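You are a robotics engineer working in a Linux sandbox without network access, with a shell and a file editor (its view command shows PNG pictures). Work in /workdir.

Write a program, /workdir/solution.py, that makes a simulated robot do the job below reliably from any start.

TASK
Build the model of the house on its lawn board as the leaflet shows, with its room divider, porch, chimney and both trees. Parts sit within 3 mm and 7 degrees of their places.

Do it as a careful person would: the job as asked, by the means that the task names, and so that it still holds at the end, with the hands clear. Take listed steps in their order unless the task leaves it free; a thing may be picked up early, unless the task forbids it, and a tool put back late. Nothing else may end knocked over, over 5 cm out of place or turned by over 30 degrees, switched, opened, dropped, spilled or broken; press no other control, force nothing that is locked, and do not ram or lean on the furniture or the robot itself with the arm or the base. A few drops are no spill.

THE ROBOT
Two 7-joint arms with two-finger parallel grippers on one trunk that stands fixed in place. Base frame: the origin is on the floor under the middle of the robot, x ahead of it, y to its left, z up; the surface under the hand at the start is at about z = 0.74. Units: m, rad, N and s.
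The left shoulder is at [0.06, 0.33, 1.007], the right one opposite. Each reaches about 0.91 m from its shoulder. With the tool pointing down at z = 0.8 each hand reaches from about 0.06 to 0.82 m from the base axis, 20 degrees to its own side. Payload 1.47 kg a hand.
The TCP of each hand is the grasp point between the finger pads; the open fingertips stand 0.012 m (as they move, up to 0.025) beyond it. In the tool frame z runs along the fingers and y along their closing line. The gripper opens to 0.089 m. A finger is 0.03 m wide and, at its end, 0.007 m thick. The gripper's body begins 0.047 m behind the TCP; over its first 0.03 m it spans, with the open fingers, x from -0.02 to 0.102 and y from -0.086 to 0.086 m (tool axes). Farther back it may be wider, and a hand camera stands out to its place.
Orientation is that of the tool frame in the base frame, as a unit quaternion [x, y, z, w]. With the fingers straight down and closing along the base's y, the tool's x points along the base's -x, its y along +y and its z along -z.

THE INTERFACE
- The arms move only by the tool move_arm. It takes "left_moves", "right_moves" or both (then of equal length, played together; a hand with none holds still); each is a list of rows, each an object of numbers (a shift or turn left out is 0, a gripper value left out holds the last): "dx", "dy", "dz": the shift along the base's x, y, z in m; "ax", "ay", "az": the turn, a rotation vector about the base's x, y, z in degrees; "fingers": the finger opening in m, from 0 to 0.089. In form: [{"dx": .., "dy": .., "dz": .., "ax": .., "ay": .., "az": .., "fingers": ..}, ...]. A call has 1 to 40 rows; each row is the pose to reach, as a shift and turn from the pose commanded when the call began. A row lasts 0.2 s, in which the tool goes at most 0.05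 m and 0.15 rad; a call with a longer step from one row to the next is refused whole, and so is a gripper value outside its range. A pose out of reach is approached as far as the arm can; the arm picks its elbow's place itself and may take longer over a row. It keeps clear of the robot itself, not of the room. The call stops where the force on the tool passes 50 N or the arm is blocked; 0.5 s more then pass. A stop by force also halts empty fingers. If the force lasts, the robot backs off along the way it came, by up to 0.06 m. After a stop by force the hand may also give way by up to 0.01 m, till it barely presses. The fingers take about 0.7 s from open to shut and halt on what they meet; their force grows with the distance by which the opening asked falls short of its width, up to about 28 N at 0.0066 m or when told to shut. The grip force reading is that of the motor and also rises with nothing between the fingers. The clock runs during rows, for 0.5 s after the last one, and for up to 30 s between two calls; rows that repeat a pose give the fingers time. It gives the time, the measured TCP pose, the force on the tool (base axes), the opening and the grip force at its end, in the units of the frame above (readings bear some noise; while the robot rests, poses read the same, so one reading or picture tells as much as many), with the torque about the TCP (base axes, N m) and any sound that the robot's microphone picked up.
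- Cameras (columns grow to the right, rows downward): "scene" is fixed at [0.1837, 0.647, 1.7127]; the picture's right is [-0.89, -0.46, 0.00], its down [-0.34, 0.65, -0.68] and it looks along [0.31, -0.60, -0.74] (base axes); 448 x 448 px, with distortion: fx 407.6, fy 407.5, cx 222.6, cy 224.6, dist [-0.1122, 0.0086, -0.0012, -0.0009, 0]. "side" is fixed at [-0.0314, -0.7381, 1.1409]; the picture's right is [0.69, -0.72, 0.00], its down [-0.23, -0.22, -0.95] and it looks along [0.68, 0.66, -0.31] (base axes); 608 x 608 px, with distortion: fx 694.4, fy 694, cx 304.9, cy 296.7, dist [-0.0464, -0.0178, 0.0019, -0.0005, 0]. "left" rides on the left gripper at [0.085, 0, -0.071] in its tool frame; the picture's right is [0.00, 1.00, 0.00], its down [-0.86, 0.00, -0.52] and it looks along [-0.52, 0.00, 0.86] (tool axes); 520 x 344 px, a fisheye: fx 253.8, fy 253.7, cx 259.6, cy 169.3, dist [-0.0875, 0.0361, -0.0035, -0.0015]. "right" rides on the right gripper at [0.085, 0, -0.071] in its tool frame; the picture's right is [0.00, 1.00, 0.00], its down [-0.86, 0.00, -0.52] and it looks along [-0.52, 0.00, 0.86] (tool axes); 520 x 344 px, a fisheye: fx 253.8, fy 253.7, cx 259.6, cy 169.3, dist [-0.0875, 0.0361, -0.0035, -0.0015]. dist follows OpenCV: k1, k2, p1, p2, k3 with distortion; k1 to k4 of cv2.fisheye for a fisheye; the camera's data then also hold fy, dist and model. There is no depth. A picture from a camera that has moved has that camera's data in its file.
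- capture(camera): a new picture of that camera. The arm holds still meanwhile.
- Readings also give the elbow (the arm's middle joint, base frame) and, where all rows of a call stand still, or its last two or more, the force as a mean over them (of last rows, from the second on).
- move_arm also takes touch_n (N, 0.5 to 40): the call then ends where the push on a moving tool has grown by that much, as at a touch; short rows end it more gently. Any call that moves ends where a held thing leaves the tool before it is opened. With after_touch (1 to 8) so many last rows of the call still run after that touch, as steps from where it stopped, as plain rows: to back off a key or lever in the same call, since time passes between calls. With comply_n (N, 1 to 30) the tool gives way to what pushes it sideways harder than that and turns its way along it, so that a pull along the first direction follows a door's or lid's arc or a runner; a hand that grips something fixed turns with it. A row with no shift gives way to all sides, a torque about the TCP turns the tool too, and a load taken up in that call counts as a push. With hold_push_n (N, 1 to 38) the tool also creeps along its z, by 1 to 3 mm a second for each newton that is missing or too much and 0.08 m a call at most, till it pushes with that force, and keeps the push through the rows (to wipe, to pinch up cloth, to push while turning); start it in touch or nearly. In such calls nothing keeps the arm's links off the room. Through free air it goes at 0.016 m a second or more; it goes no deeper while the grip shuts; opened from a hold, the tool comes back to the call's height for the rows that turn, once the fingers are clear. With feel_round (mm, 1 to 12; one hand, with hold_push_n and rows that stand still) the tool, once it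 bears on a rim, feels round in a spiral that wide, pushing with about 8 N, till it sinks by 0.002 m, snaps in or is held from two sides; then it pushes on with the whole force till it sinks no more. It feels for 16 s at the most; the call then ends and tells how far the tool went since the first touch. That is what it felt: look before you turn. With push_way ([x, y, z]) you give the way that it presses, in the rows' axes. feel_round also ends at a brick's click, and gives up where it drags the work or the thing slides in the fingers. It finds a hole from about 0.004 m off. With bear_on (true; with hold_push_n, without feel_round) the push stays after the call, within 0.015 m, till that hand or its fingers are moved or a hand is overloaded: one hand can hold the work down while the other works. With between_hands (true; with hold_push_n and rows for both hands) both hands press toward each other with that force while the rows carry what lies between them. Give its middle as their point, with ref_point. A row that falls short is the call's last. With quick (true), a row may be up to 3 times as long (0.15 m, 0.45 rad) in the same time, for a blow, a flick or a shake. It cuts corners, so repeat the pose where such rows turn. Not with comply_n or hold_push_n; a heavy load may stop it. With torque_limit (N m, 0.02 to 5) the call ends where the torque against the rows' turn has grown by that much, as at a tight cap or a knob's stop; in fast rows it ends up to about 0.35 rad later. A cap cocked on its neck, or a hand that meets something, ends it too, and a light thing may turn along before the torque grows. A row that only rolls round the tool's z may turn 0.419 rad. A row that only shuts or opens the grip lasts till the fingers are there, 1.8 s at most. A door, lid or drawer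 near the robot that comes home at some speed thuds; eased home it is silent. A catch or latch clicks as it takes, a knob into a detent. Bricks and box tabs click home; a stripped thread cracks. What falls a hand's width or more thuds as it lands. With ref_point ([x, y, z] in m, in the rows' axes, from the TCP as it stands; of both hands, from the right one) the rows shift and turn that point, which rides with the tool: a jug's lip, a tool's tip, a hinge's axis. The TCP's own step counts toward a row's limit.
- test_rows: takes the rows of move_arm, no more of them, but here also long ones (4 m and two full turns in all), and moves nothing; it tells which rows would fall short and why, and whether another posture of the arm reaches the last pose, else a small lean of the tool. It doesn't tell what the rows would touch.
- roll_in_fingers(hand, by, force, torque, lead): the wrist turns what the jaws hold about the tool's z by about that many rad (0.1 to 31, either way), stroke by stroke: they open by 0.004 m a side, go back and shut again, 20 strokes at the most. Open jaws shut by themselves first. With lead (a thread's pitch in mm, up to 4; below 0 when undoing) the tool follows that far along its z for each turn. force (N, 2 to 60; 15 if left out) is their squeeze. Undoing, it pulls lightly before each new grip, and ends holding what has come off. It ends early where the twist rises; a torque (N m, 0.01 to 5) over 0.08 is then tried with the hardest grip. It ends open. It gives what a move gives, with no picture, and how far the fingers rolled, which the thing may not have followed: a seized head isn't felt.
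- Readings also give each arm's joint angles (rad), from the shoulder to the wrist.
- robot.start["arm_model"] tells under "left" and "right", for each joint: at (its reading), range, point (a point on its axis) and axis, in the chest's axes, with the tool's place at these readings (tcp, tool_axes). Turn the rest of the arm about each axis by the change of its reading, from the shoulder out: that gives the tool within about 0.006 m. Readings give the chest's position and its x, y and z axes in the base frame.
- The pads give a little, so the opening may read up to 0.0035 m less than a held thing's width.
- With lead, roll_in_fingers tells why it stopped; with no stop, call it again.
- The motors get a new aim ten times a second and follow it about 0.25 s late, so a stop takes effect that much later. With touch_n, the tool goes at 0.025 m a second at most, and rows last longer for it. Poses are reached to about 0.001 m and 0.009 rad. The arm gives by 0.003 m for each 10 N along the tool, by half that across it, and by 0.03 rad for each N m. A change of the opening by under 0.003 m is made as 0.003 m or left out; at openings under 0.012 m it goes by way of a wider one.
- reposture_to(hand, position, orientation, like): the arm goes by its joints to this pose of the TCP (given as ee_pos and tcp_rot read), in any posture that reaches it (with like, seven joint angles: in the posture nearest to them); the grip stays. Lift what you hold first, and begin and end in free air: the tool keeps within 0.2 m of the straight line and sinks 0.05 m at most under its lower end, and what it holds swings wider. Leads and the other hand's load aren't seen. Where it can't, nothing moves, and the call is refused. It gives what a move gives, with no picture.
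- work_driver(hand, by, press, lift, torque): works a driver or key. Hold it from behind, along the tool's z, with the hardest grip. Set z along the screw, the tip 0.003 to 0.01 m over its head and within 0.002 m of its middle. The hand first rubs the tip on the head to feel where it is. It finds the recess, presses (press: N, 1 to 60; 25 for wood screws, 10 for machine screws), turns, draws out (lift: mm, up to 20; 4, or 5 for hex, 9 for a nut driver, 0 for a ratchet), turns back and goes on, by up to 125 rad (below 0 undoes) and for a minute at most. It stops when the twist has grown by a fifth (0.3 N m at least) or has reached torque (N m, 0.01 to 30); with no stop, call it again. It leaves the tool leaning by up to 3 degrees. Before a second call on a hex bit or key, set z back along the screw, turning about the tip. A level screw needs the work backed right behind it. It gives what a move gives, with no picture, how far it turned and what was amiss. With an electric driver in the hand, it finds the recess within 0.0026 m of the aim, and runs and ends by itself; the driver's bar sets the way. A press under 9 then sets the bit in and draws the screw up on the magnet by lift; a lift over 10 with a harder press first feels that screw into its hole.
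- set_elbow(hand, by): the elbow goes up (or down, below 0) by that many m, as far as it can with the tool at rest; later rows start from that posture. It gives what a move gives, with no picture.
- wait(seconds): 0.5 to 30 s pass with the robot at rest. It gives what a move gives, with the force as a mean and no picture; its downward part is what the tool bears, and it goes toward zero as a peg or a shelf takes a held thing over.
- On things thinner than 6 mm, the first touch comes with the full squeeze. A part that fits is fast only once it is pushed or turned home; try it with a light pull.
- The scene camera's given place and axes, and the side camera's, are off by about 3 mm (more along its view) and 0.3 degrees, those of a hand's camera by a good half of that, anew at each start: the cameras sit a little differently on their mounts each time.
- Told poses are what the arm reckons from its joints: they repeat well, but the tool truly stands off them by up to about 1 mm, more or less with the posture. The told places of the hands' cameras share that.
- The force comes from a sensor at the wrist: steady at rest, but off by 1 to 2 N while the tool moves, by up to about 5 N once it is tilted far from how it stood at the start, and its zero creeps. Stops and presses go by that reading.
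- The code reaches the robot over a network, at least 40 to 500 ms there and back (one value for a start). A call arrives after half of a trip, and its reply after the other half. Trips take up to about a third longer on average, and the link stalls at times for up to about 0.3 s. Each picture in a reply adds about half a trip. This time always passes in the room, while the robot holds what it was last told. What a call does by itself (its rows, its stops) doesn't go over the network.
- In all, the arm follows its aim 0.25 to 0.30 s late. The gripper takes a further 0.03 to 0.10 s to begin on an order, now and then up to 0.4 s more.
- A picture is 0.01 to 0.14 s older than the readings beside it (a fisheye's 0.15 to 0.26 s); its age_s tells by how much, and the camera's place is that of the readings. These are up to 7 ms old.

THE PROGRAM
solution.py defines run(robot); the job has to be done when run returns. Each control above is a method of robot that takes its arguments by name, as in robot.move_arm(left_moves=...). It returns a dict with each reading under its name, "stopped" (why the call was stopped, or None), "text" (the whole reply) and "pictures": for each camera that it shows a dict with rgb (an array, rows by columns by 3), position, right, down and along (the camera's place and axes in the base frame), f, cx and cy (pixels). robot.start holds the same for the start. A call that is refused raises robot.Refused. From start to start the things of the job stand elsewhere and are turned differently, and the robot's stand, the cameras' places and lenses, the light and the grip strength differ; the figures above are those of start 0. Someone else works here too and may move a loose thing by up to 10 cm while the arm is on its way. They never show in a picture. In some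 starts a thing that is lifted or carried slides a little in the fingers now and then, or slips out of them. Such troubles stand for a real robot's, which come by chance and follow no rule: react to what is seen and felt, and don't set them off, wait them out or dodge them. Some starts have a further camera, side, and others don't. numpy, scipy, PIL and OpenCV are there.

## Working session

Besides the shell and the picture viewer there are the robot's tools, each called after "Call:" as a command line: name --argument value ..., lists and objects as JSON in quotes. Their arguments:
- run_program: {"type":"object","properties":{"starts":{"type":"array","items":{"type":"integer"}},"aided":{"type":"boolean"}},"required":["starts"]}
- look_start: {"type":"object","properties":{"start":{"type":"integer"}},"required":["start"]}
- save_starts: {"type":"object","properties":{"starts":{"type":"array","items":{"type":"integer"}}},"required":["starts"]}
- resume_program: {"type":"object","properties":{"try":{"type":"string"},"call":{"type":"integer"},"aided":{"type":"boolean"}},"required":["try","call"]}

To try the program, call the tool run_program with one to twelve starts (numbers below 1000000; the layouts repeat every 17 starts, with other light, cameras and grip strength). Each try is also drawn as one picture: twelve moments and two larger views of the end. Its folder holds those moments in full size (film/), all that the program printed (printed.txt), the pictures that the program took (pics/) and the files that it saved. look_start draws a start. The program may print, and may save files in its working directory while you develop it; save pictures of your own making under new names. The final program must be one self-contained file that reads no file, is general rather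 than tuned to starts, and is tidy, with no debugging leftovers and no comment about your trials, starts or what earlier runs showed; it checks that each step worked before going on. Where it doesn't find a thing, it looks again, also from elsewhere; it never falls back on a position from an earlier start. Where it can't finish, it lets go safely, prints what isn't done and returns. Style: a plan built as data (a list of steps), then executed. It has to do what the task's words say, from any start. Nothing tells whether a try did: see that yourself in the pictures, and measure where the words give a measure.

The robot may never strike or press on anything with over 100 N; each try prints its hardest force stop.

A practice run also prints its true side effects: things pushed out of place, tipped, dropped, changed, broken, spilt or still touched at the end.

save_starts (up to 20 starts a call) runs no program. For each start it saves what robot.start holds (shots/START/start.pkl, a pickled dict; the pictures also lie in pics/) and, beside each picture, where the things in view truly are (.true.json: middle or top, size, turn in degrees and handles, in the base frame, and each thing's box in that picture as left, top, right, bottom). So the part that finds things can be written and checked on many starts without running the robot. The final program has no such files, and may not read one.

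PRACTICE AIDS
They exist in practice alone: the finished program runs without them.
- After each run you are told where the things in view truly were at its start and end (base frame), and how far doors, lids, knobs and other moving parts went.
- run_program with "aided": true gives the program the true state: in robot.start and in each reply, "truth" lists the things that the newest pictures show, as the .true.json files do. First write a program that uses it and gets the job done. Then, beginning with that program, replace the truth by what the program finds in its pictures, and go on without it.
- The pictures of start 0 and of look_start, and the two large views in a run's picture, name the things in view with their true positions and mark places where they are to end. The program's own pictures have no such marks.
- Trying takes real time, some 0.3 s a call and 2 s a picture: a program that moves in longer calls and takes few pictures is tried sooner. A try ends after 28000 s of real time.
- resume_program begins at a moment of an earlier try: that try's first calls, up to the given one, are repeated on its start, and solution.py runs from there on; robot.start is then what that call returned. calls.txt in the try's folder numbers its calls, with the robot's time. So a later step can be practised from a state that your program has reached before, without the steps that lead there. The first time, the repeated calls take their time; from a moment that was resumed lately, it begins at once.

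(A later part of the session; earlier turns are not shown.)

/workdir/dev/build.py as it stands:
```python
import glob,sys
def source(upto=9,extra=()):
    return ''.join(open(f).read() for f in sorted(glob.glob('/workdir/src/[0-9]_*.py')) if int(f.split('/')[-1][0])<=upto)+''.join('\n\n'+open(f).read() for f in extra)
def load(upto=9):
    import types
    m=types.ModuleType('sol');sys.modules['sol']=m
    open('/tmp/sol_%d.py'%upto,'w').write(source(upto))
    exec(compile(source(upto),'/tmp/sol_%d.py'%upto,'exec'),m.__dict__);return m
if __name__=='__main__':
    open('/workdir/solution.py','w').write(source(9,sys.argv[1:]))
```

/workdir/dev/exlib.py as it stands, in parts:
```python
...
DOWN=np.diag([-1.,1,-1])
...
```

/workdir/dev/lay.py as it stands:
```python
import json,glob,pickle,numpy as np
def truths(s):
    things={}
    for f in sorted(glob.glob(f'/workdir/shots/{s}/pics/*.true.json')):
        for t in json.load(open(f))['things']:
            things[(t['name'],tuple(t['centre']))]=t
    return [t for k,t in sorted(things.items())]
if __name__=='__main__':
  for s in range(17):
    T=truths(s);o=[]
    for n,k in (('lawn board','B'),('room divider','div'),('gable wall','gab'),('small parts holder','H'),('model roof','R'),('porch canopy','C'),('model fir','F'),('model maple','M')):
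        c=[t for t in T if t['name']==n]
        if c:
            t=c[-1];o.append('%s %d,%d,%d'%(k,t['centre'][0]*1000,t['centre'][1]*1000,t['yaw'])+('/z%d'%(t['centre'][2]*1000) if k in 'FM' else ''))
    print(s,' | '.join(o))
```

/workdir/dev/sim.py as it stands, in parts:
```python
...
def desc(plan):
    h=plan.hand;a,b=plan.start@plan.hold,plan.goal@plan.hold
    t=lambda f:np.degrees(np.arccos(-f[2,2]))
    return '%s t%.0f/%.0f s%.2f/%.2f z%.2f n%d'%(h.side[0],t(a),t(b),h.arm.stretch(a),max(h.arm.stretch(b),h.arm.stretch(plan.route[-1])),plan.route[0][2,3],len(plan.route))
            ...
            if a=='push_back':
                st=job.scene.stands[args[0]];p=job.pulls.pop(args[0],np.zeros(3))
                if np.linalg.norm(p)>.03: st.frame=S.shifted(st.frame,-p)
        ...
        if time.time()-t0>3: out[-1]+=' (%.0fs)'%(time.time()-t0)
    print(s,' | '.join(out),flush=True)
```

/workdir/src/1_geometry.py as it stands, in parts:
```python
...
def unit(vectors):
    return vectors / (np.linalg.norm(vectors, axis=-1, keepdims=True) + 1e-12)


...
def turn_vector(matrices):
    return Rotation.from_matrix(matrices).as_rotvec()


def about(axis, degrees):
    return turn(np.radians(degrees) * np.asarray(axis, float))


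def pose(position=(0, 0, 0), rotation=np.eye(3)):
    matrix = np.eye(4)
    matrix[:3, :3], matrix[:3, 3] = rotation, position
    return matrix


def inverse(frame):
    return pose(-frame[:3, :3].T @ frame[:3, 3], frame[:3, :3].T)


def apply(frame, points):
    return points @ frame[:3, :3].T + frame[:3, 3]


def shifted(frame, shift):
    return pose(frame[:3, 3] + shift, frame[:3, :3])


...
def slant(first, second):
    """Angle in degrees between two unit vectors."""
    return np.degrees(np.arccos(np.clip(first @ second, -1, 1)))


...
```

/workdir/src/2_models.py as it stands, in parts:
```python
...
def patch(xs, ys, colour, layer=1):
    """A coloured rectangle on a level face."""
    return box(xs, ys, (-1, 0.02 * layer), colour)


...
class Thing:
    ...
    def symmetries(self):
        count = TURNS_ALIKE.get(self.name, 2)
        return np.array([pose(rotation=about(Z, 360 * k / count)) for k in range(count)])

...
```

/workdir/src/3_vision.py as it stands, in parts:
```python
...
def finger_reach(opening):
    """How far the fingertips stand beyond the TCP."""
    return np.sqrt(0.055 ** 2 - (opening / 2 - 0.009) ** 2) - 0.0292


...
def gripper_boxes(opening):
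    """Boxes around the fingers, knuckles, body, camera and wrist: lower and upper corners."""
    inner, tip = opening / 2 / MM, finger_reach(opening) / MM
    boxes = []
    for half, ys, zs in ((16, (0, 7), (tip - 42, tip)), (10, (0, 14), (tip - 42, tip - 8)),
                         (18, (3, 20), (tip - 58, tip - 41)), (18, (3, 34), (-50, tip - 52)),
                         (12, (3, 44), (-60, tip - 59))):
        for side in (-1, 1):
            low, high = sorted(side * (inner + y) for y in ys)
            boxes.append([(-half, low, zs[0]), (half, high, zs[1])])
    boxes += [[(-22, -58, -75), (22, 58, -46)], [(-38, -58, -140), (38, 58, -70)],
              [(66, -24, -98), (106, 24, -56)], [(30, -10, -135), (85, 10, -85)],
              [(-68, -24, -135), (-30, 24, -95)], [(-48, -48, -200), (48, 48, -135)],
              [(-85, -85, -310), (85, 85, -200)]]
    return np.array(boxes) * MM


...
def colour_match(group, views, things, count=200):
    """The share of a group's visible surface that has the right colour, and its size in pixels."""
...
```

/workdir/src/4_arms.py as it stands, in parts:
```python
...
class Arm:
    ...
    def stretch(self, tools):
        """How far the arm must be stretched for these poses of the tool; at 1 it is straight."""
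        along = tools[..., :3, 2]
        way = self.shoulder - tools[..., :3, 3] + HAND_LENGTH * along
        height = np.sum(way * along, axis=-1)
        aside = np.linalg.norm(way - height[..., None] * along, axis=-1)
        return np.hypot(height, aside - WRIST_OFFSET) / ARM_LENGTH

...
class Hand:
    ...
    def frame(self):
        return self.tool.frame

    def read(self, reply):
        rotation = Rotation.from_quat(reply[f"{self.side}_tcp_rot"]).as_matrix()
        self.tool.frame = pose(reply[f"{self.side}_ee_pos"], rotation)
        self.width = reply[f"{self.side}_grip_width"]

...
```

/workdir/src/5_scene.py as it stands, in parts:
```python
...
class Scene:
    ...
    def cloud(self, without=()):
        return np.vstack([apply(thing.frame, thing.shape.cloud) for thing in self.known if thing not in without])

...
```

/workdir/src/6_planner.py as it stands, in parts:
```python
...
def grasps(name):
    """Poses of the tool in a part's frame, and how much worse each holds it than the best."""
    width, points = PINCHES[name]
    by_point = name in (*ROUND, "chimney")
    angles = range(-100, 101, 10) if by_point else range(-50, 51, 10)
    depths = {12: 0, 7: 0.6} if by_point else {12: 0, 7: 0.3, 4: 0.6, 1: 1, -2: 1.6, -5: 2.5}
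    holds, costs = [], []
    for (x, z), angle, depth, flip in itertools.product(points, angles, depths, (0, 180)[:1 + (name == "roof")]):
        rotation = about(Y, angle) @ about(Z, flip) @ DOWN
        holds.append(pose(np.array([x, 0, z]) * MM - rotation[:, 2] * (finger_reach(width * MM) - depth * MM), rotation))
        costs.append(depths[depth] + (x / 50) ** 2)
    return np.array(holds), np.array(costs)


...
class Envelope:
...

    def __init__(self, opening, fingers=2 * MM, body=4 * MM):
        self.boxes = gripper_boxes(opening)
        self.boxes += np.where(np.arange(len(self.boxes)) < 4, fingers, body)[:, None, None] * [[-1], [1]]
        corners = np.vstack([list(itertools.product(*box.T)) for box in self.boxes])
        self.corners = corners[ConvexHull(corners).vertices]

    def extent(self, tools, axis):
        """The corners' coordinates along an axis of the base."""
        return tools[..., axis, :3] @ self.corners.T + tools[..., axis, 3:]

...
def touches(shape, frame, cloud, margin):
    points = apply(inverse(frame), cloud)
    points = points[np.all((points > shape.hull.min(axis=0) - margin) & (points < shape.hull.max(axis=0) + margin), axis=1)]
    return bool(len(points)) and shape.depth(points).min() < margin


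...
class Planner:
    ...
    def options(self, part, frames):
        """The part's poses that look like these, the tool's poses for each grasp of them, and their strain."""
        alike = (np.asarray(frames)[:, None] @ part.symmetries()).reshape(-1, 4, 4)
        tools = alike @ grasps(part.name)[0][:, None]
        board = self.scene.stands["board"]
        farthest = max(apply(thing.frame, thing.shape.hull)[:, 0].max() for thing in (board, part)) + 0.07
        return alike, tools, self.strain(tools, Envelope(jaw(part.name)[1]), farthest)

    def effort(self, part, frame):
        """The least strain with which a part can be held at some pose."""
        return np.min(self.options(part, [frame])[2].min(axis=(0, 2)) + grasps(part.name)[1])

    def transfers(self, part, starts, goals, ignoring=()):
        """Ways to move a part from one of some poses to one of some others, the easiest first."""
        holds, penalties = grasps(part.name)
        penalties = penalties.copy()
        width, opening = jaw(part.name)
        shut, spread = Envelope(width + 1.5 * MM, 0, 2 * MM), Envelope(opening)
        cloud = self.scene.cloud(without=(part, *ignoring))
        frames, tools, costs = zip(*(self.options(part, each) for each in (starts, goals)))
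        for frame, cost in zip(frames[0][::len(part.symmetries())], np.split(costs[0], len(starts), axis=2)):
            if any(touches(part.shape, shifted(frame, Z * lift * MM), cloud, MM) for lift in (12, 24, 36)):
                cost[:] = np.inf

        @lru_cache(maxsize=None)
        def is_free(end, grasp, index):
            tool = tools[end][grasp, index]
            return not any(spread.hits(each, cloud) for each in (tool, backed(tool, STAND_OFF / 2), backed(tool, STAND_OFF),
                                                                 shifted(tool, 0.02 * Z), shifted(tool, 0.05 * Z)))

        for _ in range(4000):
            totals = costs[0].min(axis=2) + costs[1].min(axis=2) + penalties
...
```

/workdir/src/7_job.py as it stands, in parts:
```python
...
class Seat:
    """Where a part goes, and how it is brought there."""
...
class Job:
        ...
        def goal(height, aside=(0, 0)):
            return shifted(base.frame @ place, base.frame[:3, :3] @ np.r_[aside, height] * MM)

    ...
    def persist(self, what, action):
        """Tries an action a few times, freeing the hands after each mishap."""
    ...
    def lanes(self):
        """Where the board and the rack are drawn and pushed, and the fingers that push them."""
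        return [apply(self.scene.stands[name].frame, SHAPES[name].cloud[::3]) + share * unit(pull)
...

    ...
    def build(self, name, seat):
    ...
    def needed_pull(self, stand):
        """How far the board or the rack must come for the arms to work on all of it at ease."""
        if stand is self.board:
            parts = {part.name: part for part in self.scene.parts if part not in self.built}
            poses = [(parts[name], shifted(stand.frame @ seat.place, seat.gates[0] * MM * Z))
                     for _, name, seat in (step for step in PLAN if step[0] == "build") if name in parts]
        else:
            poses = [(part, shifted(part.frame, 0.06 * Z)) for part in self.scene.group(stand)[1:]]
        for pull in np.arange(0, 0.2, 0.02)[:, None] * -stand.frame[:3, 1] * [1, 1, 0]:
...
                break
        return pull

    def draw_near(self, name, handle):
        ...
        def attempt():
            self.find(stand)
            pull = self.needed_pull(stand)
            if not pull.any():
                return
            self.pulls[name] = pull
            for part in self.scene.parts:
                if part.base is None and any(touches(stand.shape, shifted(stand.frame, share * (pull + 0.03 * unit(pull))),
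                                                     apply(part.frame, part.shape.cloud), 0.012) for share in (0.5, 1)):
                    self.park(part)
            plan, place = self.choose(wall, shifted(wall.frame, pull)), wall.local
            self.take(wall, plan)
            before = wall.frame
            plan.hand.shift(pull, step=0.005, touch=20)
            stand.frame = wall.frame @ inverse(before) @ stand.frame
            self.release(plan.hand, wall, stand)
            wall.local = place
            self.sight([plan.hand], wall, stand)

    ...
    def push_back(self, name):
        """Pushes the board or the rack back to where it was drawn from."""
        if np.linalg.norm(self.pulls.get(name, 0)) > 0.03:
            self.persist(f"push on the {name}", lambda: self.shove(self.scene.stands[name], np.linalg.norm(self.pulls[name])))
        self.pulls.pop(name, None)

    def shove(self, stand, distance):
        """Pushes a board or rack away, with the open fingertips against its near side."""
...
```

```bash
cd /workdir; wc -l src/*; python3 - <<'E'
p='src/3_vision.py';s=open(p).read()
s=s.replace("for half, ys, zs in ((16, (0, 7)","for half, ys, zs in ((15, (0, 7)")
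open(p,'w').write(s)
p='src/6_planner.py';s=open(p).read()
s=s.replace('''    depths = {12: 0, 7: 0.6} if by_point else {12: 0, 7: 0.3, 4: 0.6, 1: 1, -2: 1.6, -5: 2.5}
    holds, costs = [], []
    for (x, z), angle, depth, flip in itertools.product(points, angles, depths, (0, 180)[:1 + (name == "roof")]):
        rotation = about(Y, angle) @ about(Z, flip) @ DOWN
        holds.append(pose(np.array([x, 0, z]) * MM - rotation[:, 2] * (finger_reach(width * MM) - depth * MM), rotation))
        costs.append(depths[depth] + (x / 50) ** 2)
''','''    pads = {(0, 12): 0, (0, 7): 0.6, (5, 7): 0.8, (-5, 7): 0.8, (5, 4.5): 1.6, (-5, 4.5): 1.6} if by_point else \\
        {(0, 12): 0, (0, 7): 0.3, (0, 4): 0.6, (0, 1): 1, (0, -2): 1.6, (0, -5): 2.5}
    holds, costs = [], []
    for (x, z), angle, (aside, depth), flip in itertools.product(points, angles, pads, (0, 180)[:1 + (name == "roof")]):
        rotation = about(Y, angle) @ about(Z, flip) @ DOWN
        pad = np.array([aside * MM, 0, finger_reach(width * MM) - depth * MM])
        holds.append(pose(np.array([x, 0, z]) * MM - rotation @ pad, rotation))
        costs.append(pads[aside, depth] + (x / 50) ** 2)
''')
s=s.replace("fingers=2 * MM, body=4 * MM","fingers=1.5 * MM, body=4 * MM")
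s=s.replace('''        room = (envelope.extent(tools, 2).min(axis=-1) > self.scene.table) \\
            & (envelope.extent(tools, 0).max(axis=-1) < farthest)
''','''        heights = envelope.extent(tools, 2) - self.scene.table
        room = np.all((heights > 0) & (envelope.extent(tools, 0) < farthest + 0.15 * heights), axis=-1)
''')
s=s.replace("for thing in (board, part)) + 0.07","for thing in (board, part)) + 0.055")
s=s.replace('''        for frame, cost in zip(frames[0][::len(part.symmetries())], np.split(costs[0], len(starts), axis=2)):
            if any(touches(part.shape, shifted(frame, Z * lift * MM), cloud, MM) for lift in (12, 24, 36)):
                cost[:] = np.inf
''','''        strays = self.scene.cloud(without=(part, *ignoring, *(each for each in self.scene.parts if each.base)))
        if len(starts) == 1 and any(touches(part.shape, shifted(starts[0], Z * lift * MM), strays, MM) for lift in (12, 24, 36)):
            return
''')
s=s.replace('''        holds, penalties = grasps(part.name)
        penalties = penalties.copy()
''','''        if not len(starts) or not len(goals):
            return
        holds, penalties = map(np.copy, grasps(part.name))
''')
open(p,'w').write(s)
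p='src/7_job.py';s=open(p).read()
s=s.replace('''        return [apply(self.scene.stands[name].frame, SHAPES[name].cloud[::3]) + share * unit(pull)
                for name, pull in self.pulls.items() for share in np.linspace(-1, 1, 5) * (np.linalg.norm(pull) + 0.04)]''',
'''        return [apply(home, SHAPES[name].cloud) + way for name, (home, pull) in self.pulls.items()
                for way in (0, pull, pull + 0.03 * unit(pull))]''')
s=s.replace("self.pulls[name] = pull\n","self.pulls[name] = stand.frame, pull\n")
s=s.replace('''        if np.linalg.norm(self.pulls.get(name, 0)) > 0.03:
            self.persist(f"push on the {name}", lambda: self.shove(self.scene.stands[name], np.linalg.norm(self.pulls[name])))
        self.pulls.pop(name, None)''','''        _, pull = self.pulls.pop(name, (None, 0))
        if np.linalg.norm(pull) > 0.03:
            self.persist(f"push on the {name}", lambda: self.shove(self.scene.stands[name], np.linalg.norm(pull)))''')
s=s.replace('''            if all(self.planner.effort(part, shifted(frame, pull)) < 3 for part, frame in poses):''','''            if all(self.planner.effort(part, shifted(frame, pull)) < (6 if stand is self.board else 3) for part, frame in poses):''')
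open(p,'w').write(s)
p='dev/sim.py';s=open(p).read()
s=s.replace("p=job.pulls.pop(args[0],np.zeros(3))","_,p=job.pulls.pop(args[0],(0,np.zeros(3)))").replace("np.arccos(-f[2,2])","np.arccos(min(1,-f[2,2]))")
s=s.replace("    print(s,' | '","    out=[o for o in out if 'PARK' in o or 'PULL' in o or 'FAIL' in o or o.startswith(('fir','window','roof')) or o.endswith('s)') or '/0.98' in o or '/0.99' in o]\n    print(s,' | '")
open(p,'w').write(s)
E
cat > dev/simall.sh <<'E'
cd /workdir/dev; (timeout 570 python3 sim.py 0 1 2 3 4 5 6 7 8 > /tmp/a.txt 2>&1 &  timeout 570 python3 sim.py 9 10 11 12 13 14 15 16 > /tmp/b.txt 2>&1; wait); cat /tmp/a.txt /tmp/b.txt | sed 's/ z[0-9.]* n[0-9]*//g; s/doorway wall/dw/; s/window wall/ww/; s/column/col/g; s/s0\./s./g; s/\/0\./\/./g'
E
time sh dev/simall.sh
```

```text
  188 src/1_geometry.py
  179 src/2_models.py
  337 src/3_vision.py
  149 src/4_arms.py
  103 src/5_scene.py
  230 src/6_planner.py
  418 src/7_job.py
 1604 total
0 PULL 0.04 l t0/0 s.73/.67 | ww l t30/30 s.82/.94 | roof r t10/10 s.82/.93 | fir r t51/50 s.36/.89
1 PULL 0.06 l t0/0 s.77/.69 | ww l t30/30 s.81/.98 (6s) | PARK fir l t1/1 s.63/.58[0.503 0.432] | PARK roof r t0/0 s.95/.93[ 0.723 -0.228] | roof r t20/20 s.76/.98 | fir l t51/50 s.61/.62
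2 ww l t30/30 s.76/.98 (6s) | PARK fir l t1/1 s.79/.61[0.542 0.242] | roof r t20/20 s.92/.98 | fir l t41/60 s.50/.56
3 PULL 0.08 l t0/0 s.82/.71 | ww l t30/30 s.81/.97 | roof r t10/10 s.82/.90 | fir r t51/50 s.60/.90
fir: there is no place to put the fir
4 PARK canopy l t0/0 s.65/.62[0.489 0.122] | PULL 0.12 l t0/0 s.86/.69 | ww l t40/40 s.82/.98 (11s) | roof r t20/20 s.92/.96 | FAIL fir the fir could not be done (14s)
5 PULL 0.02 l t0/0 s.87/.85 | ww l t30/30 s.81/.98 (6s) | roof r t20/20 s.84/.98 | fir r t51/50 s.62/.92
6 ww r t20/20 s.93/.93 | roof r t10/10 s.77/.90 | PARK fir l t1/1 s.70/.51[0.409 0.093] | fir l t51/50 s.44/.59 (39s)
fir: there is no place to put the fir
7 ww l t20/20 s.87/.95 | roof r t10/10 s.88/.95 | FAIL fir the fir could not be done (11s)
8 ww l t0/0 s.71/.94 | roof r t10/10 s.76/.90 | fir l t51/50 s.48/.44
9 PULL 0.10 l t0/0 s.85/.71 | ww r t40/40 s.96/.97 | PARK fir r t1/1 s.62/.78[ 0.539 -0.01 ] | roof r t10/10 s.88/.96 | fir l t51/50 s.53/.65
10 ww l t20/20 s.80/.93 | roof r t0/0 s.77/.87 | PARK fir l t1/1 s.63/.42[0.424 0.368] | fir l t51/50 s.36/.61
11 ww l t10/10 s.56/.92 | roof r t0/0 s.68/.88 | PARK fir l t1/1 s.50/.43[0.386 0.16 ] | fir l t51/50 s.41/.38
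12 PULL 0.06 l t0/0 s.76/.67 | ww r t30/30 s.91/.90 | roof r t0/0 s.83/.90 | chimney r t0/0 s.63/.99 | PARK fir r t1/1 s.52/.56[ 0.452 -0.107] | fir r t51/50 s.50/.76 (24s)
13 ww r t30/30 s.92/.90 | roof r t0/0 s.85/.90 | chimney r t0/0 s.68/.99 | fir l t41/60 s.83/.79
14 PULL 0.02 l t0/0 s.71/.69 | PARK canopy r t10/10 s.76/.91[ 0.708 -0.146] | PULL 0.04 l t20/20 s.92/.88 | ww l t40/40 s.90/.99 (13s) | roof r t30/30 s.96/.97 | PARK fir r t1/1 s.66/.89[0.568 0.134] | fir l t41/60 s.73/.76
pull on the board: there is no place to put the canopy
ww: there is no way to take it to its place
roof: there is no place to put the roof
15 FAIL board the pull on the board could not be done | FAIL ww the window wall could not be done | FAIL roof the roof could not be done | fir r t51/50 s.68/.90
16 ww l t0/0 s.65/.93 | roof r t0/0 s.70/.84 | fir r t31/70 s.58/.75
real	2m0.610s
user	3m5.976s
sys	0m3.027s
```

```bash
cd /workdir; cat > dev/patch.py <<'E'
# ---- development aids: log, record, checkpoints
import pickle, time, os, base64, traceback
np.set_printoptions(precision=1, suppress=True, linewidth=250)
DEV = dict(calls=0, t=0.0, truth=[], log=None, job=None, hook=None)
TRUE = {'board': 'lawn board', 'divider': 'room divider', 'gable': 'gable wall', 'door': 'model door', 'column': 'porch column', 'fir': 'model fir', 'maple': 'model maple', 'chimney': 'model chimney', 'canopy': 'porch canopy', 'roof': 'model roof', 'holder': 'small parts holder', 'rack': 'wall holder'}
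def log(*a):
    DEV['log'].write('%4d %5.0f ' % (DEV['calls'], DEV['t']) + ' '.join(map(str, a)) + '\n'); DEV['log'].flush()
_print = print
def print(*a):
    log('PRINT', *a); _print('[%d]' % DEV['calls'], *a)
def vec(a, b):
    return np.r_[(b[:3, 3] - a[:3, 3]) / MM, np.degrees(turn_vector(b[:3, :3] @ a[:3, :3].T))]
def truth(thing):
    c = [t for t in DEV['truth'] if t['name'] == TRUE.get(thing.name, thing.name)]
    if not c or (thing.base or thing).local is None: return ''
    t = min(c, key=lambda t: np.linalg.norm(t['centre'] - thing.middle))
    return 'true%s t%s' % ((thing.middle - t['centre']) / MM, t['tilt'])
class Recorder:
    def __init__(s, robot):
        s.r, s.start, s.Refused = robot, robot.start, robot.Refused
        s.f = None if getattr(robot, 'fake', 0) else open('rec.pkl', 'wb')
        s.save('start', {}, robot.start)
    def save(s, name, k, rep):
        if s.f:
            rep = dict(rep); rep['pictures'] = {c: {a: b for a, b in p.items() if a != 'rgb'} for c, p in (rep.get('pictures') or {}).items()}
            pickle.dump((name, k, rep), s.f); s.f.flush()
    def __getattr__(s, name):
        def call(**k):
            DEV['calls'] += 1
            try: rep = getattr(s.r, name)(**k)
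            except s.Refused as e:
                s.save(name, k, {'refused': str(e)}); log('REFUSED', name, e); raise
            s.save(name, k, rep); DEV['t'] = rep.get('time_s', DEV['t']); DEV['last'] = rep
            if name == 'capture': DEV['truth'] = rep.get('truth', [])
            extra = [l for l in rep['text'].split('\n') if l and not l.startswith(('time_s', 'left_', 'right_', 'chest', 'truth')) and 'joints allow' not in l]
            if name != 'capture' and extra and extra != ['every row is in reach']: log('   text', name, ' / '.join(extra)[:260])
            return rep
        return call
def wrap(cls, name):
    def deco(f):
        old = getattr(cls, name); setattr(cls, name, lambda *a, **k: f(old, *a, **k))
    return deco
@wrap(Hand, 'move')
def _(old, h, *c, **k):
    a = h.frame
    try: return old(h, *c, **k)
    finally:
        r = DEV['last']
        log('  move', h.side[0], 'by', vec(a, c[-1])[:3], 'err', vec(c[-1], h.frame), 'F', r.get(h.side + '_wrist_force'), 'w%.1f' % (h.width / MM), k.get('touch', ''))
@wrap(Hand, 'grip')
def _(old, h, o):
    old(h, o); log('  grip', h.side[0], o, 'w%.1f' % (h.width / MM), 'F', DEV['last'][h.side + '_wrist_force'])
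@wrap(Hand, 'reposture')
def _(old, h, g, q):
    old(h, g, q); log('  repo', h.side[0], g[:3, 3] / MM, 'err', vec(g, h.frame), 'like', q, 'got', np.array(DEV['last'][h.side + '_joint angles']))
@wrap(Hand, 'calibrate')
def _(old, h, v):
    old(h, v); log('calib', h.side, vec(np.eye(4), h.correction), h.grey)
@wrap(Job, 'look')
def _(old, j, h, *a, **k):
    v = old(j, h, *a, **k); v.call, v.side = DEV['calls'], h.side; return v
_fit = fit
def fit(freedoms, views, things, **k):
    before = [f.members[0].frame for f in freedoms]
    counts = _fit(freedoms, views, things, **k)
    out = []
    for f, b in zip(freedoms, before):
        m = f.members[0]
        if isinstance(m, Thing):
            out.append('%s %s %s c%.2f %s' % (m.name, vec(b, m.frame), sum(counts[t] for t in f.members), colour_match(f.members, views, things)[0], truth(m)))
        else: out.append('cam %s' % vec(b, m.frame))
    if things: log('  fit', [v.call for v in views], ' | '.join(out))
    if DEV['hook']: DEV['hook'](freedoms, views, things, counts)
    return counts
@wrap(Scene, 'search')
def _(old, s, root, views):
    t = time.time(); r = old(s, root, views); log(' search', root.name, r, root.middle / MM if r else '', 'tilt %.0f' % slant(root.frame[:3, 2], Z) if r else '', '%.1fs' % (time.time() - t)); return r
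@wrap(Job, 'take')
def _(old, j, part, plan):
    h = plan.hand; a, b = plan.start @ plan.hold, plan.goal @ plan.hold
    log('TAKE', part.name, h.side, 'tilt %.0f/%.0f stretch %.2f/%.2f' % (slant(a[:3, 2], -Z), slant(b[:3, 2], -Z), h.arm.stretch(a), h.arm.stretch(b)), 'hold', plan.hold[:3, 3] / MM, 'to', plan.goal[:3, 3] / MM)
    return old(j, part, plan)
@wrap(Job, 'sight')
def _(old, j, hands, part, base, *a, **k):
    r = old(j, hands, part, base, *a, **k)
    if base: rel = inverse(base.frame) @ part.frame; log(' sight', part.name, 'on', base.name, rel[:3, 3] / MM, 'lean', np.degrees(rel[:2, 2]), 'yaw %.1f' % np.degrees(np.arctan2(rel[1, 0], rel[0, 0])))
    return r
def state(j):
    ev = j.scene.everything
    return dict(things=[(t.local, ev.index(t.base) if t.base in ev else None) for t in ev], table=j.scene.table, area=j.area, pulls=j.pulls,
                built=[(ev.index(p), s.__dict__) for p, s in j.built.items()], hands=[(h.mount, h.correction, h.grey) for h in j.hands])
def restore(j, st):
    ev = j.scene.everything
    for t, (l, b) in zip(ev, st['things']): t.local, t.base = l, None if b is None else ev[b]
    j.scene.table, j.area, j.pulls = st['table'], st['area'], st['pulls']
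    j.built = {ev[i]: Seat(**s) for i, s in st['built']}
    for h, v in zip(j.hands, st['hands']): h.mount, h.correction, h.grey = v
DEPTH = [0]
for _name in {step[0] for step in PLAN}:
    @wrap(Job, _name)
    def _(old, j, *a, _name=_name):
        if not DEPTH[0]:
            DEV['job'] = j; k = DEV['step'] = DEV.get('step', -1) + 1
            if DEV.get('resume'): restore(j, DEV.pop('resume'))
            log('STEP', k, _name, *a[:1], 'real %.0f cpu %.0f' % (time.time() - DEV['t0'], time.process_time()))
            if k and DEV.get('save'): pickle.dump(dict(state=state(j), step=k, call=DEV['calls'], start=DEV['start']), open('step%d.pkl' % k, 'wb'))
        DEPTH[0] += 1
        try: return old(j, *a)
        finally: DEPTH[0] -= 1
_run = run
def run(robot):
    DEV['log'] = open(getattr(robot, 'logfile', 'log.txt'), 'w'); DEV['t0'] = time.time(); DEV['save'] = not getattr(robot, 'fake', 0)
    r = Recorder(robot)
    if 'RESUME' in globals():
        ck = pickle.loads(base64.b64decode(RESUME)); DEV['resume'], DEV['step'], DEV['calls'] = ck['state'], ck['step'] - 1, ck['call']
        del PLAN[:ck['step']]
        now = r.wait(seconds=0.5); r.start = {**ck['start'], **{k: v for k, v in now.items() if k != 'pictures'}}
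    DEV['start'] = {'arm_model': r.start['arm_model'], 'pictures': {h: {**r.start['pictures'][h], 'rgb': np.zeros((2, 2, 3))} for h in HANDS}}
    if 'LAST' in globals(): del PLAN[LAST + 1 - (DEV.get('step', -1) + 1):]
    try: _run(r)
    except Exception:
        log(traceback.format_exc()); raise
    log('END real %.0f cpu %.0f' % (time.time() - DEV['t0'], time.process_time()))
E
cat > dev/mk.py <<'E'
# mk.py [last=N] [resume=run/stepK.pkl] : solution.py with the development aids
import build,sys,base64,pickle
o=dict(a.split('=') for a in sys.argv[1:]);s=build.source(9,['/workdir/dev/patch.py']+([o['extra']] if 'extra' in o else []))
if 'last' in o: s+='\nLAST=%s\n'%o['last']
if 'resume' in o:
    b=open(o['resume'],'rb').read();s+='\nRESUME=%r\n'%base64.b64encode(b);print('call',pickle.loads(b)['call'])
open('/workdir/solution.py','w').write(s)
E
python3 dev/mk.py last=4
```

```text
(no output)
```

Call:
run_program --starts '[8]' --aided true

```text
start 8: the program crashed; ended at 0 s after 0 calls; force stops 0; side effects: none; picture: runs/008_start8/film.png
truly, at the start (base frame, m): room divider middle [0.503, 0.373, 0.784], turned -97.0 degrees; doorway wall middle [0.547, 0.368, 0.788], turned -97.0 degrees; window wall middle [0.59, 0.363, 0.788], turned -97.0 degrees; gable wall middle [0.634, 0.358, 0.806], turned -97.0 degrees; gable wall middle [0.678, 0.353, 0.806], turned -97.0 degrees; model door middle [0.422, -0.154, 0.777], turned -87.0 degrees; porch column middle [0.425, -0.21, 0.782], turned -87.0 degrees; porch column middle [0.428, -0.265, 0.782], turned -87.0 degrees; model fir middle [0.384, 0.068, 0.755], turned 165.0 degrees; model maple middle [0.481, -0.207, 0.782], turned -87.0 degrees; model chimney middle [0.484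, -0.263, 0.818], turned -87.0 degrees; porch canopy middle [0.428, -0.05, 0.745], turned -98.0 degrees; model roof middle [0.621, -0.23, 0.771], turned -85.0 degrees; small parts holder middle [0.453, -0.208, 0.749], turned -87.0 degrees; lawn board middle [0.58, 0.05, 0.75], turned -90.0 degrees; wall holder middle [0.59, 0.363, 0.749], turned -97.0 degrees
truly, at the end (base frame, m): room divider middle [0.503, 0.373, 0.784], turned -97.0 degrees; doorway wall middle [0.547, 0.368, 0.788], turned -97.0 degrees; window wall middle [0.59, 0.363, 0.788], turned -97.0 degrees; gable wall middle [0.634, 0.358, 0.806], turned -97.0 degrees; gable wall middle [0.678, 0.353, 0.806], turned -97.0 degrees; model door middle [0.422, -0.154, 0.777], turned -87.0 degrees; porch column middle [0.425, -0.21, 0.782], turned -87.0 degrees; porch column middle [0.428, -0.265, 0.782], turned -87.0 degrees; model fir middle [0.384, 0.068, 0.755], turned 165.0 degrees; model maple middle [0.481, -0.207, 0.782], turned -87.0 degrees; model chimney middle [0.484, -0.263, 0.818], turned -87.0 degrees; porch canopy middle [0.428, -0.05, 0.745], turned -98.0 degrees; model roof middle [0.621, -0.23, 0.771], turned -85.0 degrees; small parts holder middle [0.453, -0.208, 0.749], turned -87.0 degrees; lawn board middle [0.58, 0.05, 0.75], turned -90.0 degrees; wall holder middle [0.59, 0.363, 0.749], turned -97.0 degrees
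Traceback (most recent call last):
  File "solution.py", line 1721, in run
    DEV['log'] = open(getattr(robot, 'logfile', 'log.txt'), 'w'); DEV['t0'] = time.time(); DEV['save'] = not getattr(robot, 'fake', 0)
                 ~~~~^^^^^^^^^^^^^^^^^^^^^^^^^^^^^^^^^^^^^^^^^^^
TypeError: expected str, bytes or os.PathLike object, not function
```

```bash
cd /workdir; sed -i "s/getattr(robot, 'fake', 0)/vars(robot).get('fake')/g; s/getattr(robot, 'logfile', 'log.txt')/vars(robot).get('logfile', 'log.txt')/" dev/patch.py; python3 dev/mk.py last=4
```

```text
(no output)
```

Call:
run_program --starts '[8]' --aided true

```text
start 8: the program ran to its end; ended at 110 s after 69 calls; force stops 0; side effects: model door is still touched; picture: runs/009_start8/film.png
truly, at the start (base frame, m): room divider middle [0.503, 0.373, 0.784], turned -97.0 degrees; doorway wall middle [0.547, 0.368, 0.788], turned -97.0 degrees; window wall middle [0.59, 0.363, 0.788], turned -97.0 degrees; gable wall middle [0.634, 0.358, 0.806], turned -97.0 degrees; gable wall middle [0.678, 0.353, 0.806], turned -97.0 degrees; model door middle [0.422, -0.154, 0.777], turned -87.0 degrees; porch column middle [0.425, -0.21, 0.782], turned -87.0 degrees; porch column middle [0.428, -0.265, 0.782], turned -87.0 degrees; model fir middle [0.384, 0.068, 0.755], turned 165.0 degrees; model maple middle [0.481, -0.207, 0.782], turned -87.0 degrees; model chimney middle [0.484, -0.263, 0.818], turned -87.0 degrees; porch canopy middle [0.428, -0.05, 0.745], turned -98.0 degrees; model roof middle [0.621, -0.23, 0.771], turned -85.0 degrees; small parts holder middle [0.453, -0.208, 0.749], turned -87.0 degrees; lawn board middle [0.58, 0.05, 0.75], turned -90.0 degrees; wall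 holder middle [0.59, 0.363, 0.749], turned -97.0 degrees
truly, at the end (base frame, m): room divider middle [0.605, 0.085, 0.786], turned -180.0 degrees; doorway wall middle [0.547, 0.368, 0.788], turned -97.0 degrees; window wall middle [0.59, 0.363, 0.788], turned -97.0 degrees; gable wall middle [0.634, 0.358, 0.806], turned -97.0 degrees; gable wall middle [0.678, 0.353, 0.806], turned -97.0 degrees; model door middle [0.552, 0.051, 0.809], turned -90.0 degrees; porch column middle [0.425, -0.21, 0.782], turned -87.0 degrees; porch column middle [0.428, -0.265, 0.782], turned -87.0 degrees; model fir middle [0.384, 0.068, 0.755], turned 165.0 degrees; model maple middle [0.481, -0.207, 0.782], turned -87.0 degrees; model chimney middle [0.484, -0.263, 0.818], turned -87.0 degrees; porch canopy middle [0.428, -0.05, 0.745], turned -98.0 degrees; model roof middle [0.621, -0.23, 0.771], turned -85.0 degrees; lawn board middle [0.58, 0.05, 0.75], turned -90.0 degrees; wall holder middle [0.59, 0.363, 0.749], turned -97.0 degrees; small parts holder middle [0.453, -0.208, 0.749], turned -87.0 degrees
[69] door: the door is not where it should be
[69] Stopped, because the door is still in the hand. Not done: build door, build doorway wall
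```

```bash
cd /workdir; cut -c1-330 runs/009_start8/log.txt
```

```text
   0     0 STEP 0 survey real 0 cpu 1
   1     4   repo r [ 300. -500. 1020.] err [-0.2 -0.6 -0.3 -0.  -0.1 -0.1] like [-0.9 -0.5  0.   2.3  0.4  1.5  0.9] got [-0.9 -0.5  0.   2.4  0.4  1.5  0.9]
   2     6   move l by [0.  0.  8.2] err [-0.2  0.2 -0.1  0.   0.   0. ] F [-0.1, 0.0, -0.3] w88.8 
   3     7   repo l [ 420.  380. 1020.] err [-0.6  0.4  0.   0.1  0.  -0.1] like [-0.1 -0.4  0.   2.3  0.   1.3 -2.8] got [-0.1 -0.4 -0.   2.3 -0.   1.3 -2.7]
   4     8   move l by [ 0.6 -0.4  0. ] err [ 1.  -0.5  0.1  0.   0.  -0.1] F [-0.1, 0.1, -0.1] w88.8 
   6    10   move l by [199.1 -19.5  -0.3] err [-0.7  0.2 -1.1 -0.3 -0.2  0.3] F [0.3, 0.1, 0.3] w88.8 
   8    13   move l by [   0.7 -260.     0.4] err [ 0.4  0.7  0.4  0.3  0.  -0.2] F [-0.1, -0.1, -0.4] w88.8 
  10    16   move l by [-199.7   -0.6   -0.1] err [ 0.9 -0.4  0.3 -0.3  0.1 -0.2] F [-0.2, 0.1, 0.0] w88.8 
  11    16 calib left [0.9 0.8 1.6 0.  0.  0.1] [144.1 132.9 126.6]
  12    21   repo l [ 300.  500. 1020.] err [ 0.3 -0.4 -0.1  0.1 -0.   0.2] like [-0.9 -0.5  0.   2.3  0.4  1.5  0.9] got [-0.9 -0.5  0.   2.4  0.4  1.5  0.9]
  13    26   repo r [ 420. -380. 1020.] err [ 0.2  0.1  0.1 -0.1  0.1 -0.1] like [-0.1 -0.4  0.   2.3 -0.   1.3 -2.8] got [-0.1 -0.4 -0.   2.3 -0.   1.3 -2.7]
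  14    27   move r by [-0.2 -0.1 -0.1] err [-0.7  0.   0.1  0.1 -0.   0.1] F [0.2, 0.3, -0.2] w88.8 
  16    29   move r by [200.9  20.    0. ] err [ 1.2  0.2  0.   0.3 -0.3  0. ] F [0.1, -0.3, 0.1] w88.8 
  18    31   move r by [ -0.9 259.8  -0. ] err [-0.2  0.1 -0.6 -0.2 -0.1 -0.3] F [-0.2, 0.3, -0.2] w88.8 
  20    33   move r by [-199.6    0.     0.2] err [ 0.3 -0.3 -0.1 -0.2  0.   0.1] F [-0.2, 0.0, -0.1] w88.8 
  21    33 calib right [ 0.8  0.1  0.5  0.  -0.  -0.1] [139.6 139.6 138.5]
  21    33   fit [5, 7, 9, 11, 15, 17, 19, 21] board [-0.9  1.4  0.6 -0.  -0.  -2.2] [3651 3698] c0.86 true[-0.2 -0.3  0.6] t0
  21    33  search board True [579.8  49.7 750.6] tilt 0 1.6s
  21    33   fit [5, 7, 9, 11, 15, 17, 19, 21] rack [-2.1 -1.4  0.3 -0.1  0.6 -0.8] [3076 3411] c0.80 true[-0.2 -0.2  0.4] t0
  21    33  search rack True [589.8 362.8 749.4] tilt 1 2.7s
  21    33   fit [5, 7, 9, 11, 15, 17, 19, 21] holder [-2.7 -0.1  0.2  0.2  0.4  1.4] [896 995] c0.80 true[-0.8  0.2  0.2] t0
  21    33  search holder True [ 452.2 -207.8  749.2] tilt 0 2.0s
  21    33   fit [5, 7, 9, 11, 15, 17, 19, 21] roof [  2.1   2.8 -10.7   0.4  -0.1  -0.4] [717 791] c0.97 true[ 0.6 -0.  -0.3] t0
  21    33  search roof True [ 621.6 -230.   770.7] tilt 0 1.6s
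  21    33   fit [5, 7, 9, 11, 15, 17, 19, 21] canopy [ 0.2 -1.   0.9 -0.7 -5.  -0.9] [235 240] c0.95 true[-1.4 -0.3  0.9] t0
  21    33  search canopy True [426.6 -50.3 745.9] tilt 5 1.6s
  21    33   fit [5, 7, 9, 11, 15, 17, 19, 21] maple [ 0.   0.1  0.8 -0.8 -0.3  0.3] [186 191] c0.88 true[-0.2  0.4  0.1] t0
  21    33  search maple True [ 480.8 -206.6  782.1] tilt 1 1.6s
  21    33   fit [5, 7, 9, 11, 15, 17, 19, 21] fir [ 1.1 -0.7  1.6 -0.1  1.   0.9] [178 184] c0.83 true[ 0.  -0.4  1.4] t101
  21    33  search fir True [384.   67.6 756.4] tilt 101 1.6s
  21    33 STEP 1 draw_near rack real 35 cpu 14
  21    33 STEP 2 build divider real 35 cpu 14
  21    33 TAKE divider left tilt 1/0 stretch 0.58/0.81 hold [ 0.  -0.  71.6] to [604.9  84.7 752.6]
  22    51   repo r [ 300.  -500.  1020.6] err [-0.4 -0.3 -0.   0.3 -0.1  0.1] like [-0.9 -0.5  0.   2.3  0.4  1.5  0.9] got [-0.9 -0.5 -0.   2.3  0.4  1.5  0.9]
  23    52   repo l [ 503.7  373.3 1000.6] err [ 0.5 -0.6 -0.   0.1  0.2  0.2] like [-0.1 -0.1  0.   2.   0.   1.2  1.4] got [-0.1 -0.1  0.   2.   0.   1.2  1.4]
  24    52   fit [24] rack [-1.5 -0.7  0.8 -0.   0.  -0.1] [ 994 1028] c0.81 true[-1.7 -0.9  1.2] t0
  25    55   move l by [   0.2    0.4 -132.6] err [ 0.1 -0.1  0.5  0.1 -0.4 -0.1] F [0.0, 0.0, 0.0] w18.9 
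  26    55   fit [26] rack [ 1.   0.2 -0.2  0.2 -0.6  0.1] [1208 1394] c0.85 true[-0.6 -0.6  0.9] t0
  26    55   fit [26] divider [ 0.   0.  -0.1 -0.1  0.  -0. ] [148 148] c0.70 true[-0.9 -0.4  1. ] t0 | rack [-0.   0.   0.1  0.  -0.   0. ] [1215 1394] c0.85 true[-0.6 -0.6  1. ] t0
  28    57   move l by [ -1.3  -0.8 -10.6] err [-0.1 -0.1  0.2  0.   0.1 -0.1] F [-0.1, -0.1, 0.2] w18.9 
  29    59   move l by [  0.1   0.  -35.2] err [ 0.4  0.2  0.3  0.1 -0.3 -0.1] F [0.1, -0.1, 0.1] w18.9 5
  30    60   grip l 0 w8.1 F [0.0, -0.1, 0.3]
  31    62   move l by [ 0.  0. 15.] err [-0.3 -0.2  0.   0.   0.   0. ] F [0.4, -0.3, -0.3] w8.1 
  32    66   move l by [ 102.6 -288.1   16.4] err [ 0.1 -0.  -0.3  0.3 -0.2 -0.1] F [0.1, -0.1, -0.1] w8.1 
  34    70   move r by [226.9 368.9 -45. ] err [ 0.3 -0.3  0.1 -0.2  0.1 -0.2] F [-0.4, -0.1, 0.1] w88.8 
  36    70   fit [35, 36] divider [-0.2  0.1 -0.   0.1 -0.1 -0.1] [295 319] c0.74 true[-1.3  1.   0.9] t1 | cam [-0.3 -0.8 -0.8  0.2  0.1  0. ] | board [-0.8  1.4  0.2  0.2  0.1  0.1] [1615 1661] c0.80 true[-1.   1.2  0.8] t0
  36    70  sight divider on board [-35.2  25.8  21.1] lean [ 0.4 -0.5] yaw -90.1
  37    72   move l by [-0.2  0.3 -0. ] err [-0.   0.2 -0.1 -0.3 -0.4 -0.1] F [0.1, 0.0, 0.0] w8.1 
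  38    72   move l by [-0.5  0.2  0.1] err [ 0.5 -0.2 -0.2  0.   0.   0. ] F [0.0, 0.0, -0.1] w8.1 
  39    74   move l by [-0.5  0.2  0.2] err [-0.4 -0.3  0.7  0.   0.   0. ] F [0.1, -0.2, -0.4] w8.1 
  40    74   move l by [ 0.4  0.3 -0.7] err [-0.3 -0.4 -0.4  0.   0.   0. ] F [-0.1, 0.1, -0.3] w8.1 
  41    76   move l by [  0.    0.  -16.7] err [ 0.1  0.2 -0.1  0.   0.   0. ] F [0.0, 0.0, -0.1] w8.1 5
  43    76   fit [42, 43] divider [-0.3  0.  -0.1  0.   0.1 -0. ] [278 316] c0.73 true[-1.9  0.6  1. ] t0 | cam [-0.6 -1.  -0.4  0.1  0.2  0. ] | board [-0.5 -0.4  0.2 -0.   0.  -0. ] [1580 1663] c0.83 true[-1.5  0.8  1. ] t0
  43    76  sight divider on board [-35.8  24.5   4. ] lean [-0.2 -0. ] yaw -90.1
  44    78   move l by [ 0.6 -1.   0. ] err [-0.  -0.3 -0.4 -0.3 -0.3 -0.1] F [0.1, 0.1, 0.1] w8.1 
  45    79   move l by [-0.4  0.7  0.4] err [-0.   0.3  0.2  0.   0.   0. ] F [-0.1, -0.1, -0.2] w8.1 
  46    81   move l by [  0.    0.  -14.2] err [ 0.4 -0.8  1.9  0.1  0.2  0.3] F [0.4, -1.5, 2.6] w8.1 7
  48    81   fit [47, 48] divider [ 0.3 -0.2  0.  -0.2 -0.1  0.1] [261 292] c0.71 true[-1.4  0.9  1. ] t0 | cam [-0.4 -1.1 -0.7  0.2  0.1  0.1] | board [ 0.3  0.  -0.  -0.  -0.   0.1] [1552 1660] c0.80 true[-1.2  0.8  1. ] t0
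  48    81  sight divider on board [-35.   24.8  -8. ] lean [-0.2 -0. ] yaw -89.7
  49    83   grip l 0.019 w18.9 F [0.3, -0.2, 0.2]
  50    85   move l by [ 0.3  0.2 45. ] err [-0.3  0.4  1.   0.  -0.1  0. ] F [0.2, 0.0, 0.0] w18.9 
  52    85   fit [51, 52] divider [-0.4 -0.3 -0.2 -0.2 -0.2  0.2] [266 276] c0.80 true[-1.7  0.6  0.8] t0 | cam [-0.4 -1.1 -0.9  0.2  0.1  0.1] | board [-0.3  0.1 -0.3  0.   0.  -0. ] [1923 1938] c0.81 true[-1.5  0.9  0.8] t0
  52    85  sight divider on board [-34.7  24.9  -7.9] lean [-0.2 -0.2] yaw -89.8
  52    85 STEP 3 build door real 76 cpu 15
  52    85 TAKE door right tilt 0/0 stretch 0.51/0.85 hold [-0.  -0.  54.6] to [552.5  50.9 752.8]
  53    87   move l by [  0.    0.  132.1] err [ 0.2 -0.8 -0.7 -0.2 -0.3 -0. ] F [0.0, 0.2, 0.0] w18.9 
  54    89   repo l [ 300.   500.  1020.6] err [-0.2  0.2 -0.3 -0.  -0.2 -0. ] like [-0.9 -0.5  0.   2.3  0.4  1.5  0.9] got [-0.9 -0.5  0.   2.3  0.4  1.5  0.9]
  55    90   move r by [ 0.   0.  24.5] err [ 0.1  0.  -0.6 -0.2  0.   0.1] F [-0.1, -0.2, -0.4] w88.8 
  56    94   repo r [ 421.8 -153.8 1000.6] err [-0.2 -0.8 -0.9 -0.  -0.2 -0.1] like [ 0.5 -0.2  0.   2.2  0.   1.2 -1.2] got [ 0.4 -0.2  0.   2.2  0.   1.2 -1.2]
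  57    94   fit [57] holder [-0.9 -0.5  0.2  0.1 -0.1 -0.2] [267 281] c0.87 true[-1.6 -0.2  0.4] t0
  58    97   move r by [   0.7    1.  -149.8] err [ 1.1  1.4  0.6 -0.1  0.2 -0.2] F [-0.2, -0.1, -0.1] w18.3 
  59    97   fit [59] holder [ 0.3 -0.4  0.2 -0.2 -0.1 -0. ] [228 258] c0.90 true[-1.3 -0.7  0.6] t0
  59    97   fit [59] door [ 0.1 -0.1  0.  -0.6 -0.1 -0.2] [66 67] c0.87 true[-1.1 -0.1 -0.3] t0 | holder [ 0. -0.  0. -0. -0.  0.] [230 258] c0.90 true[-1.3 -0.7  0.6] t0
  61    99   move r by [ -1.2  -1.2 -10.5] err [ 0.4 -0.3  0.2  0.4 -0.   0.2] F [0.2, 0.0, -0.2] w18.3 
  62   101   move r by [ -0.4  -0.  -35.2] err [ 0.3  0.1 -0.3 -0.2 -0.3  0.2] F [0.1, 0.2, -0.1] w18.3 5
  63   103   grip r 0 w8.1 F [-0.2, 0.0, -0.4]
  64   104   move r by [ 0.  0. 15.] err [-0.2  0.  -0.1  0.   0.   0. ] F [0.2, 0.0, -0.5] w8.1 
  65   107   move r by [131.5 204.5  17.4] err [-0.3 -0.3  0.3 -0.1 -0.1  0.3] F [0.0, 0.0, -0.2] w8.1 
  67   109   move l by [ 174.1 -233.2  -44.7] err [ 0.4 -0.2  0.4  0.1  0.4 -0. ] F [0.2, 0.0, 0.1] w88.8 
  69   109   fit [68, 69] door [ 0.1 -0.8 -0.3 -0.1 -0.1  0. ] [132 143] c0.35 true[-0.3 -1.5 -0.2] t1 | cam [-0.8 -0.1  1.2 -0.  -0.1  0.1] | board [ 0.7 -1.4  0.3 -0.   0.   0. ] [1567 1629] c0.83 true[-0.8 -0.5  1.1] t0
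  69   109   fit [68, 69] board [ 0.5 -1.4  0.1 -0.  -0.2  0. ] [1561 1639] c0.82 true[-1.  -0.5  0.9] t0
  69   109   fit [68, 69] door [ 0.3 -1.  -0.7  0.4 -0.3  0.4] [128 140] c0.36 true[-0.3 -2.  -0.6] t1 | cam [-0.9 -0.1  1.2 -0.  -0.1  0.1] | board [ 0.2 -0.   0.2  0.   0.2 -0. ] [1570 1630] c0.83 true[-0.9 -0.5  1.1] t0
  69   109 PRINT door: the door is not where it should be
  69   109 PRINT Stopped, because the door is still in the hand. Not done: build door, build doorway wall
  69   109 END real 94 cpu 16
```

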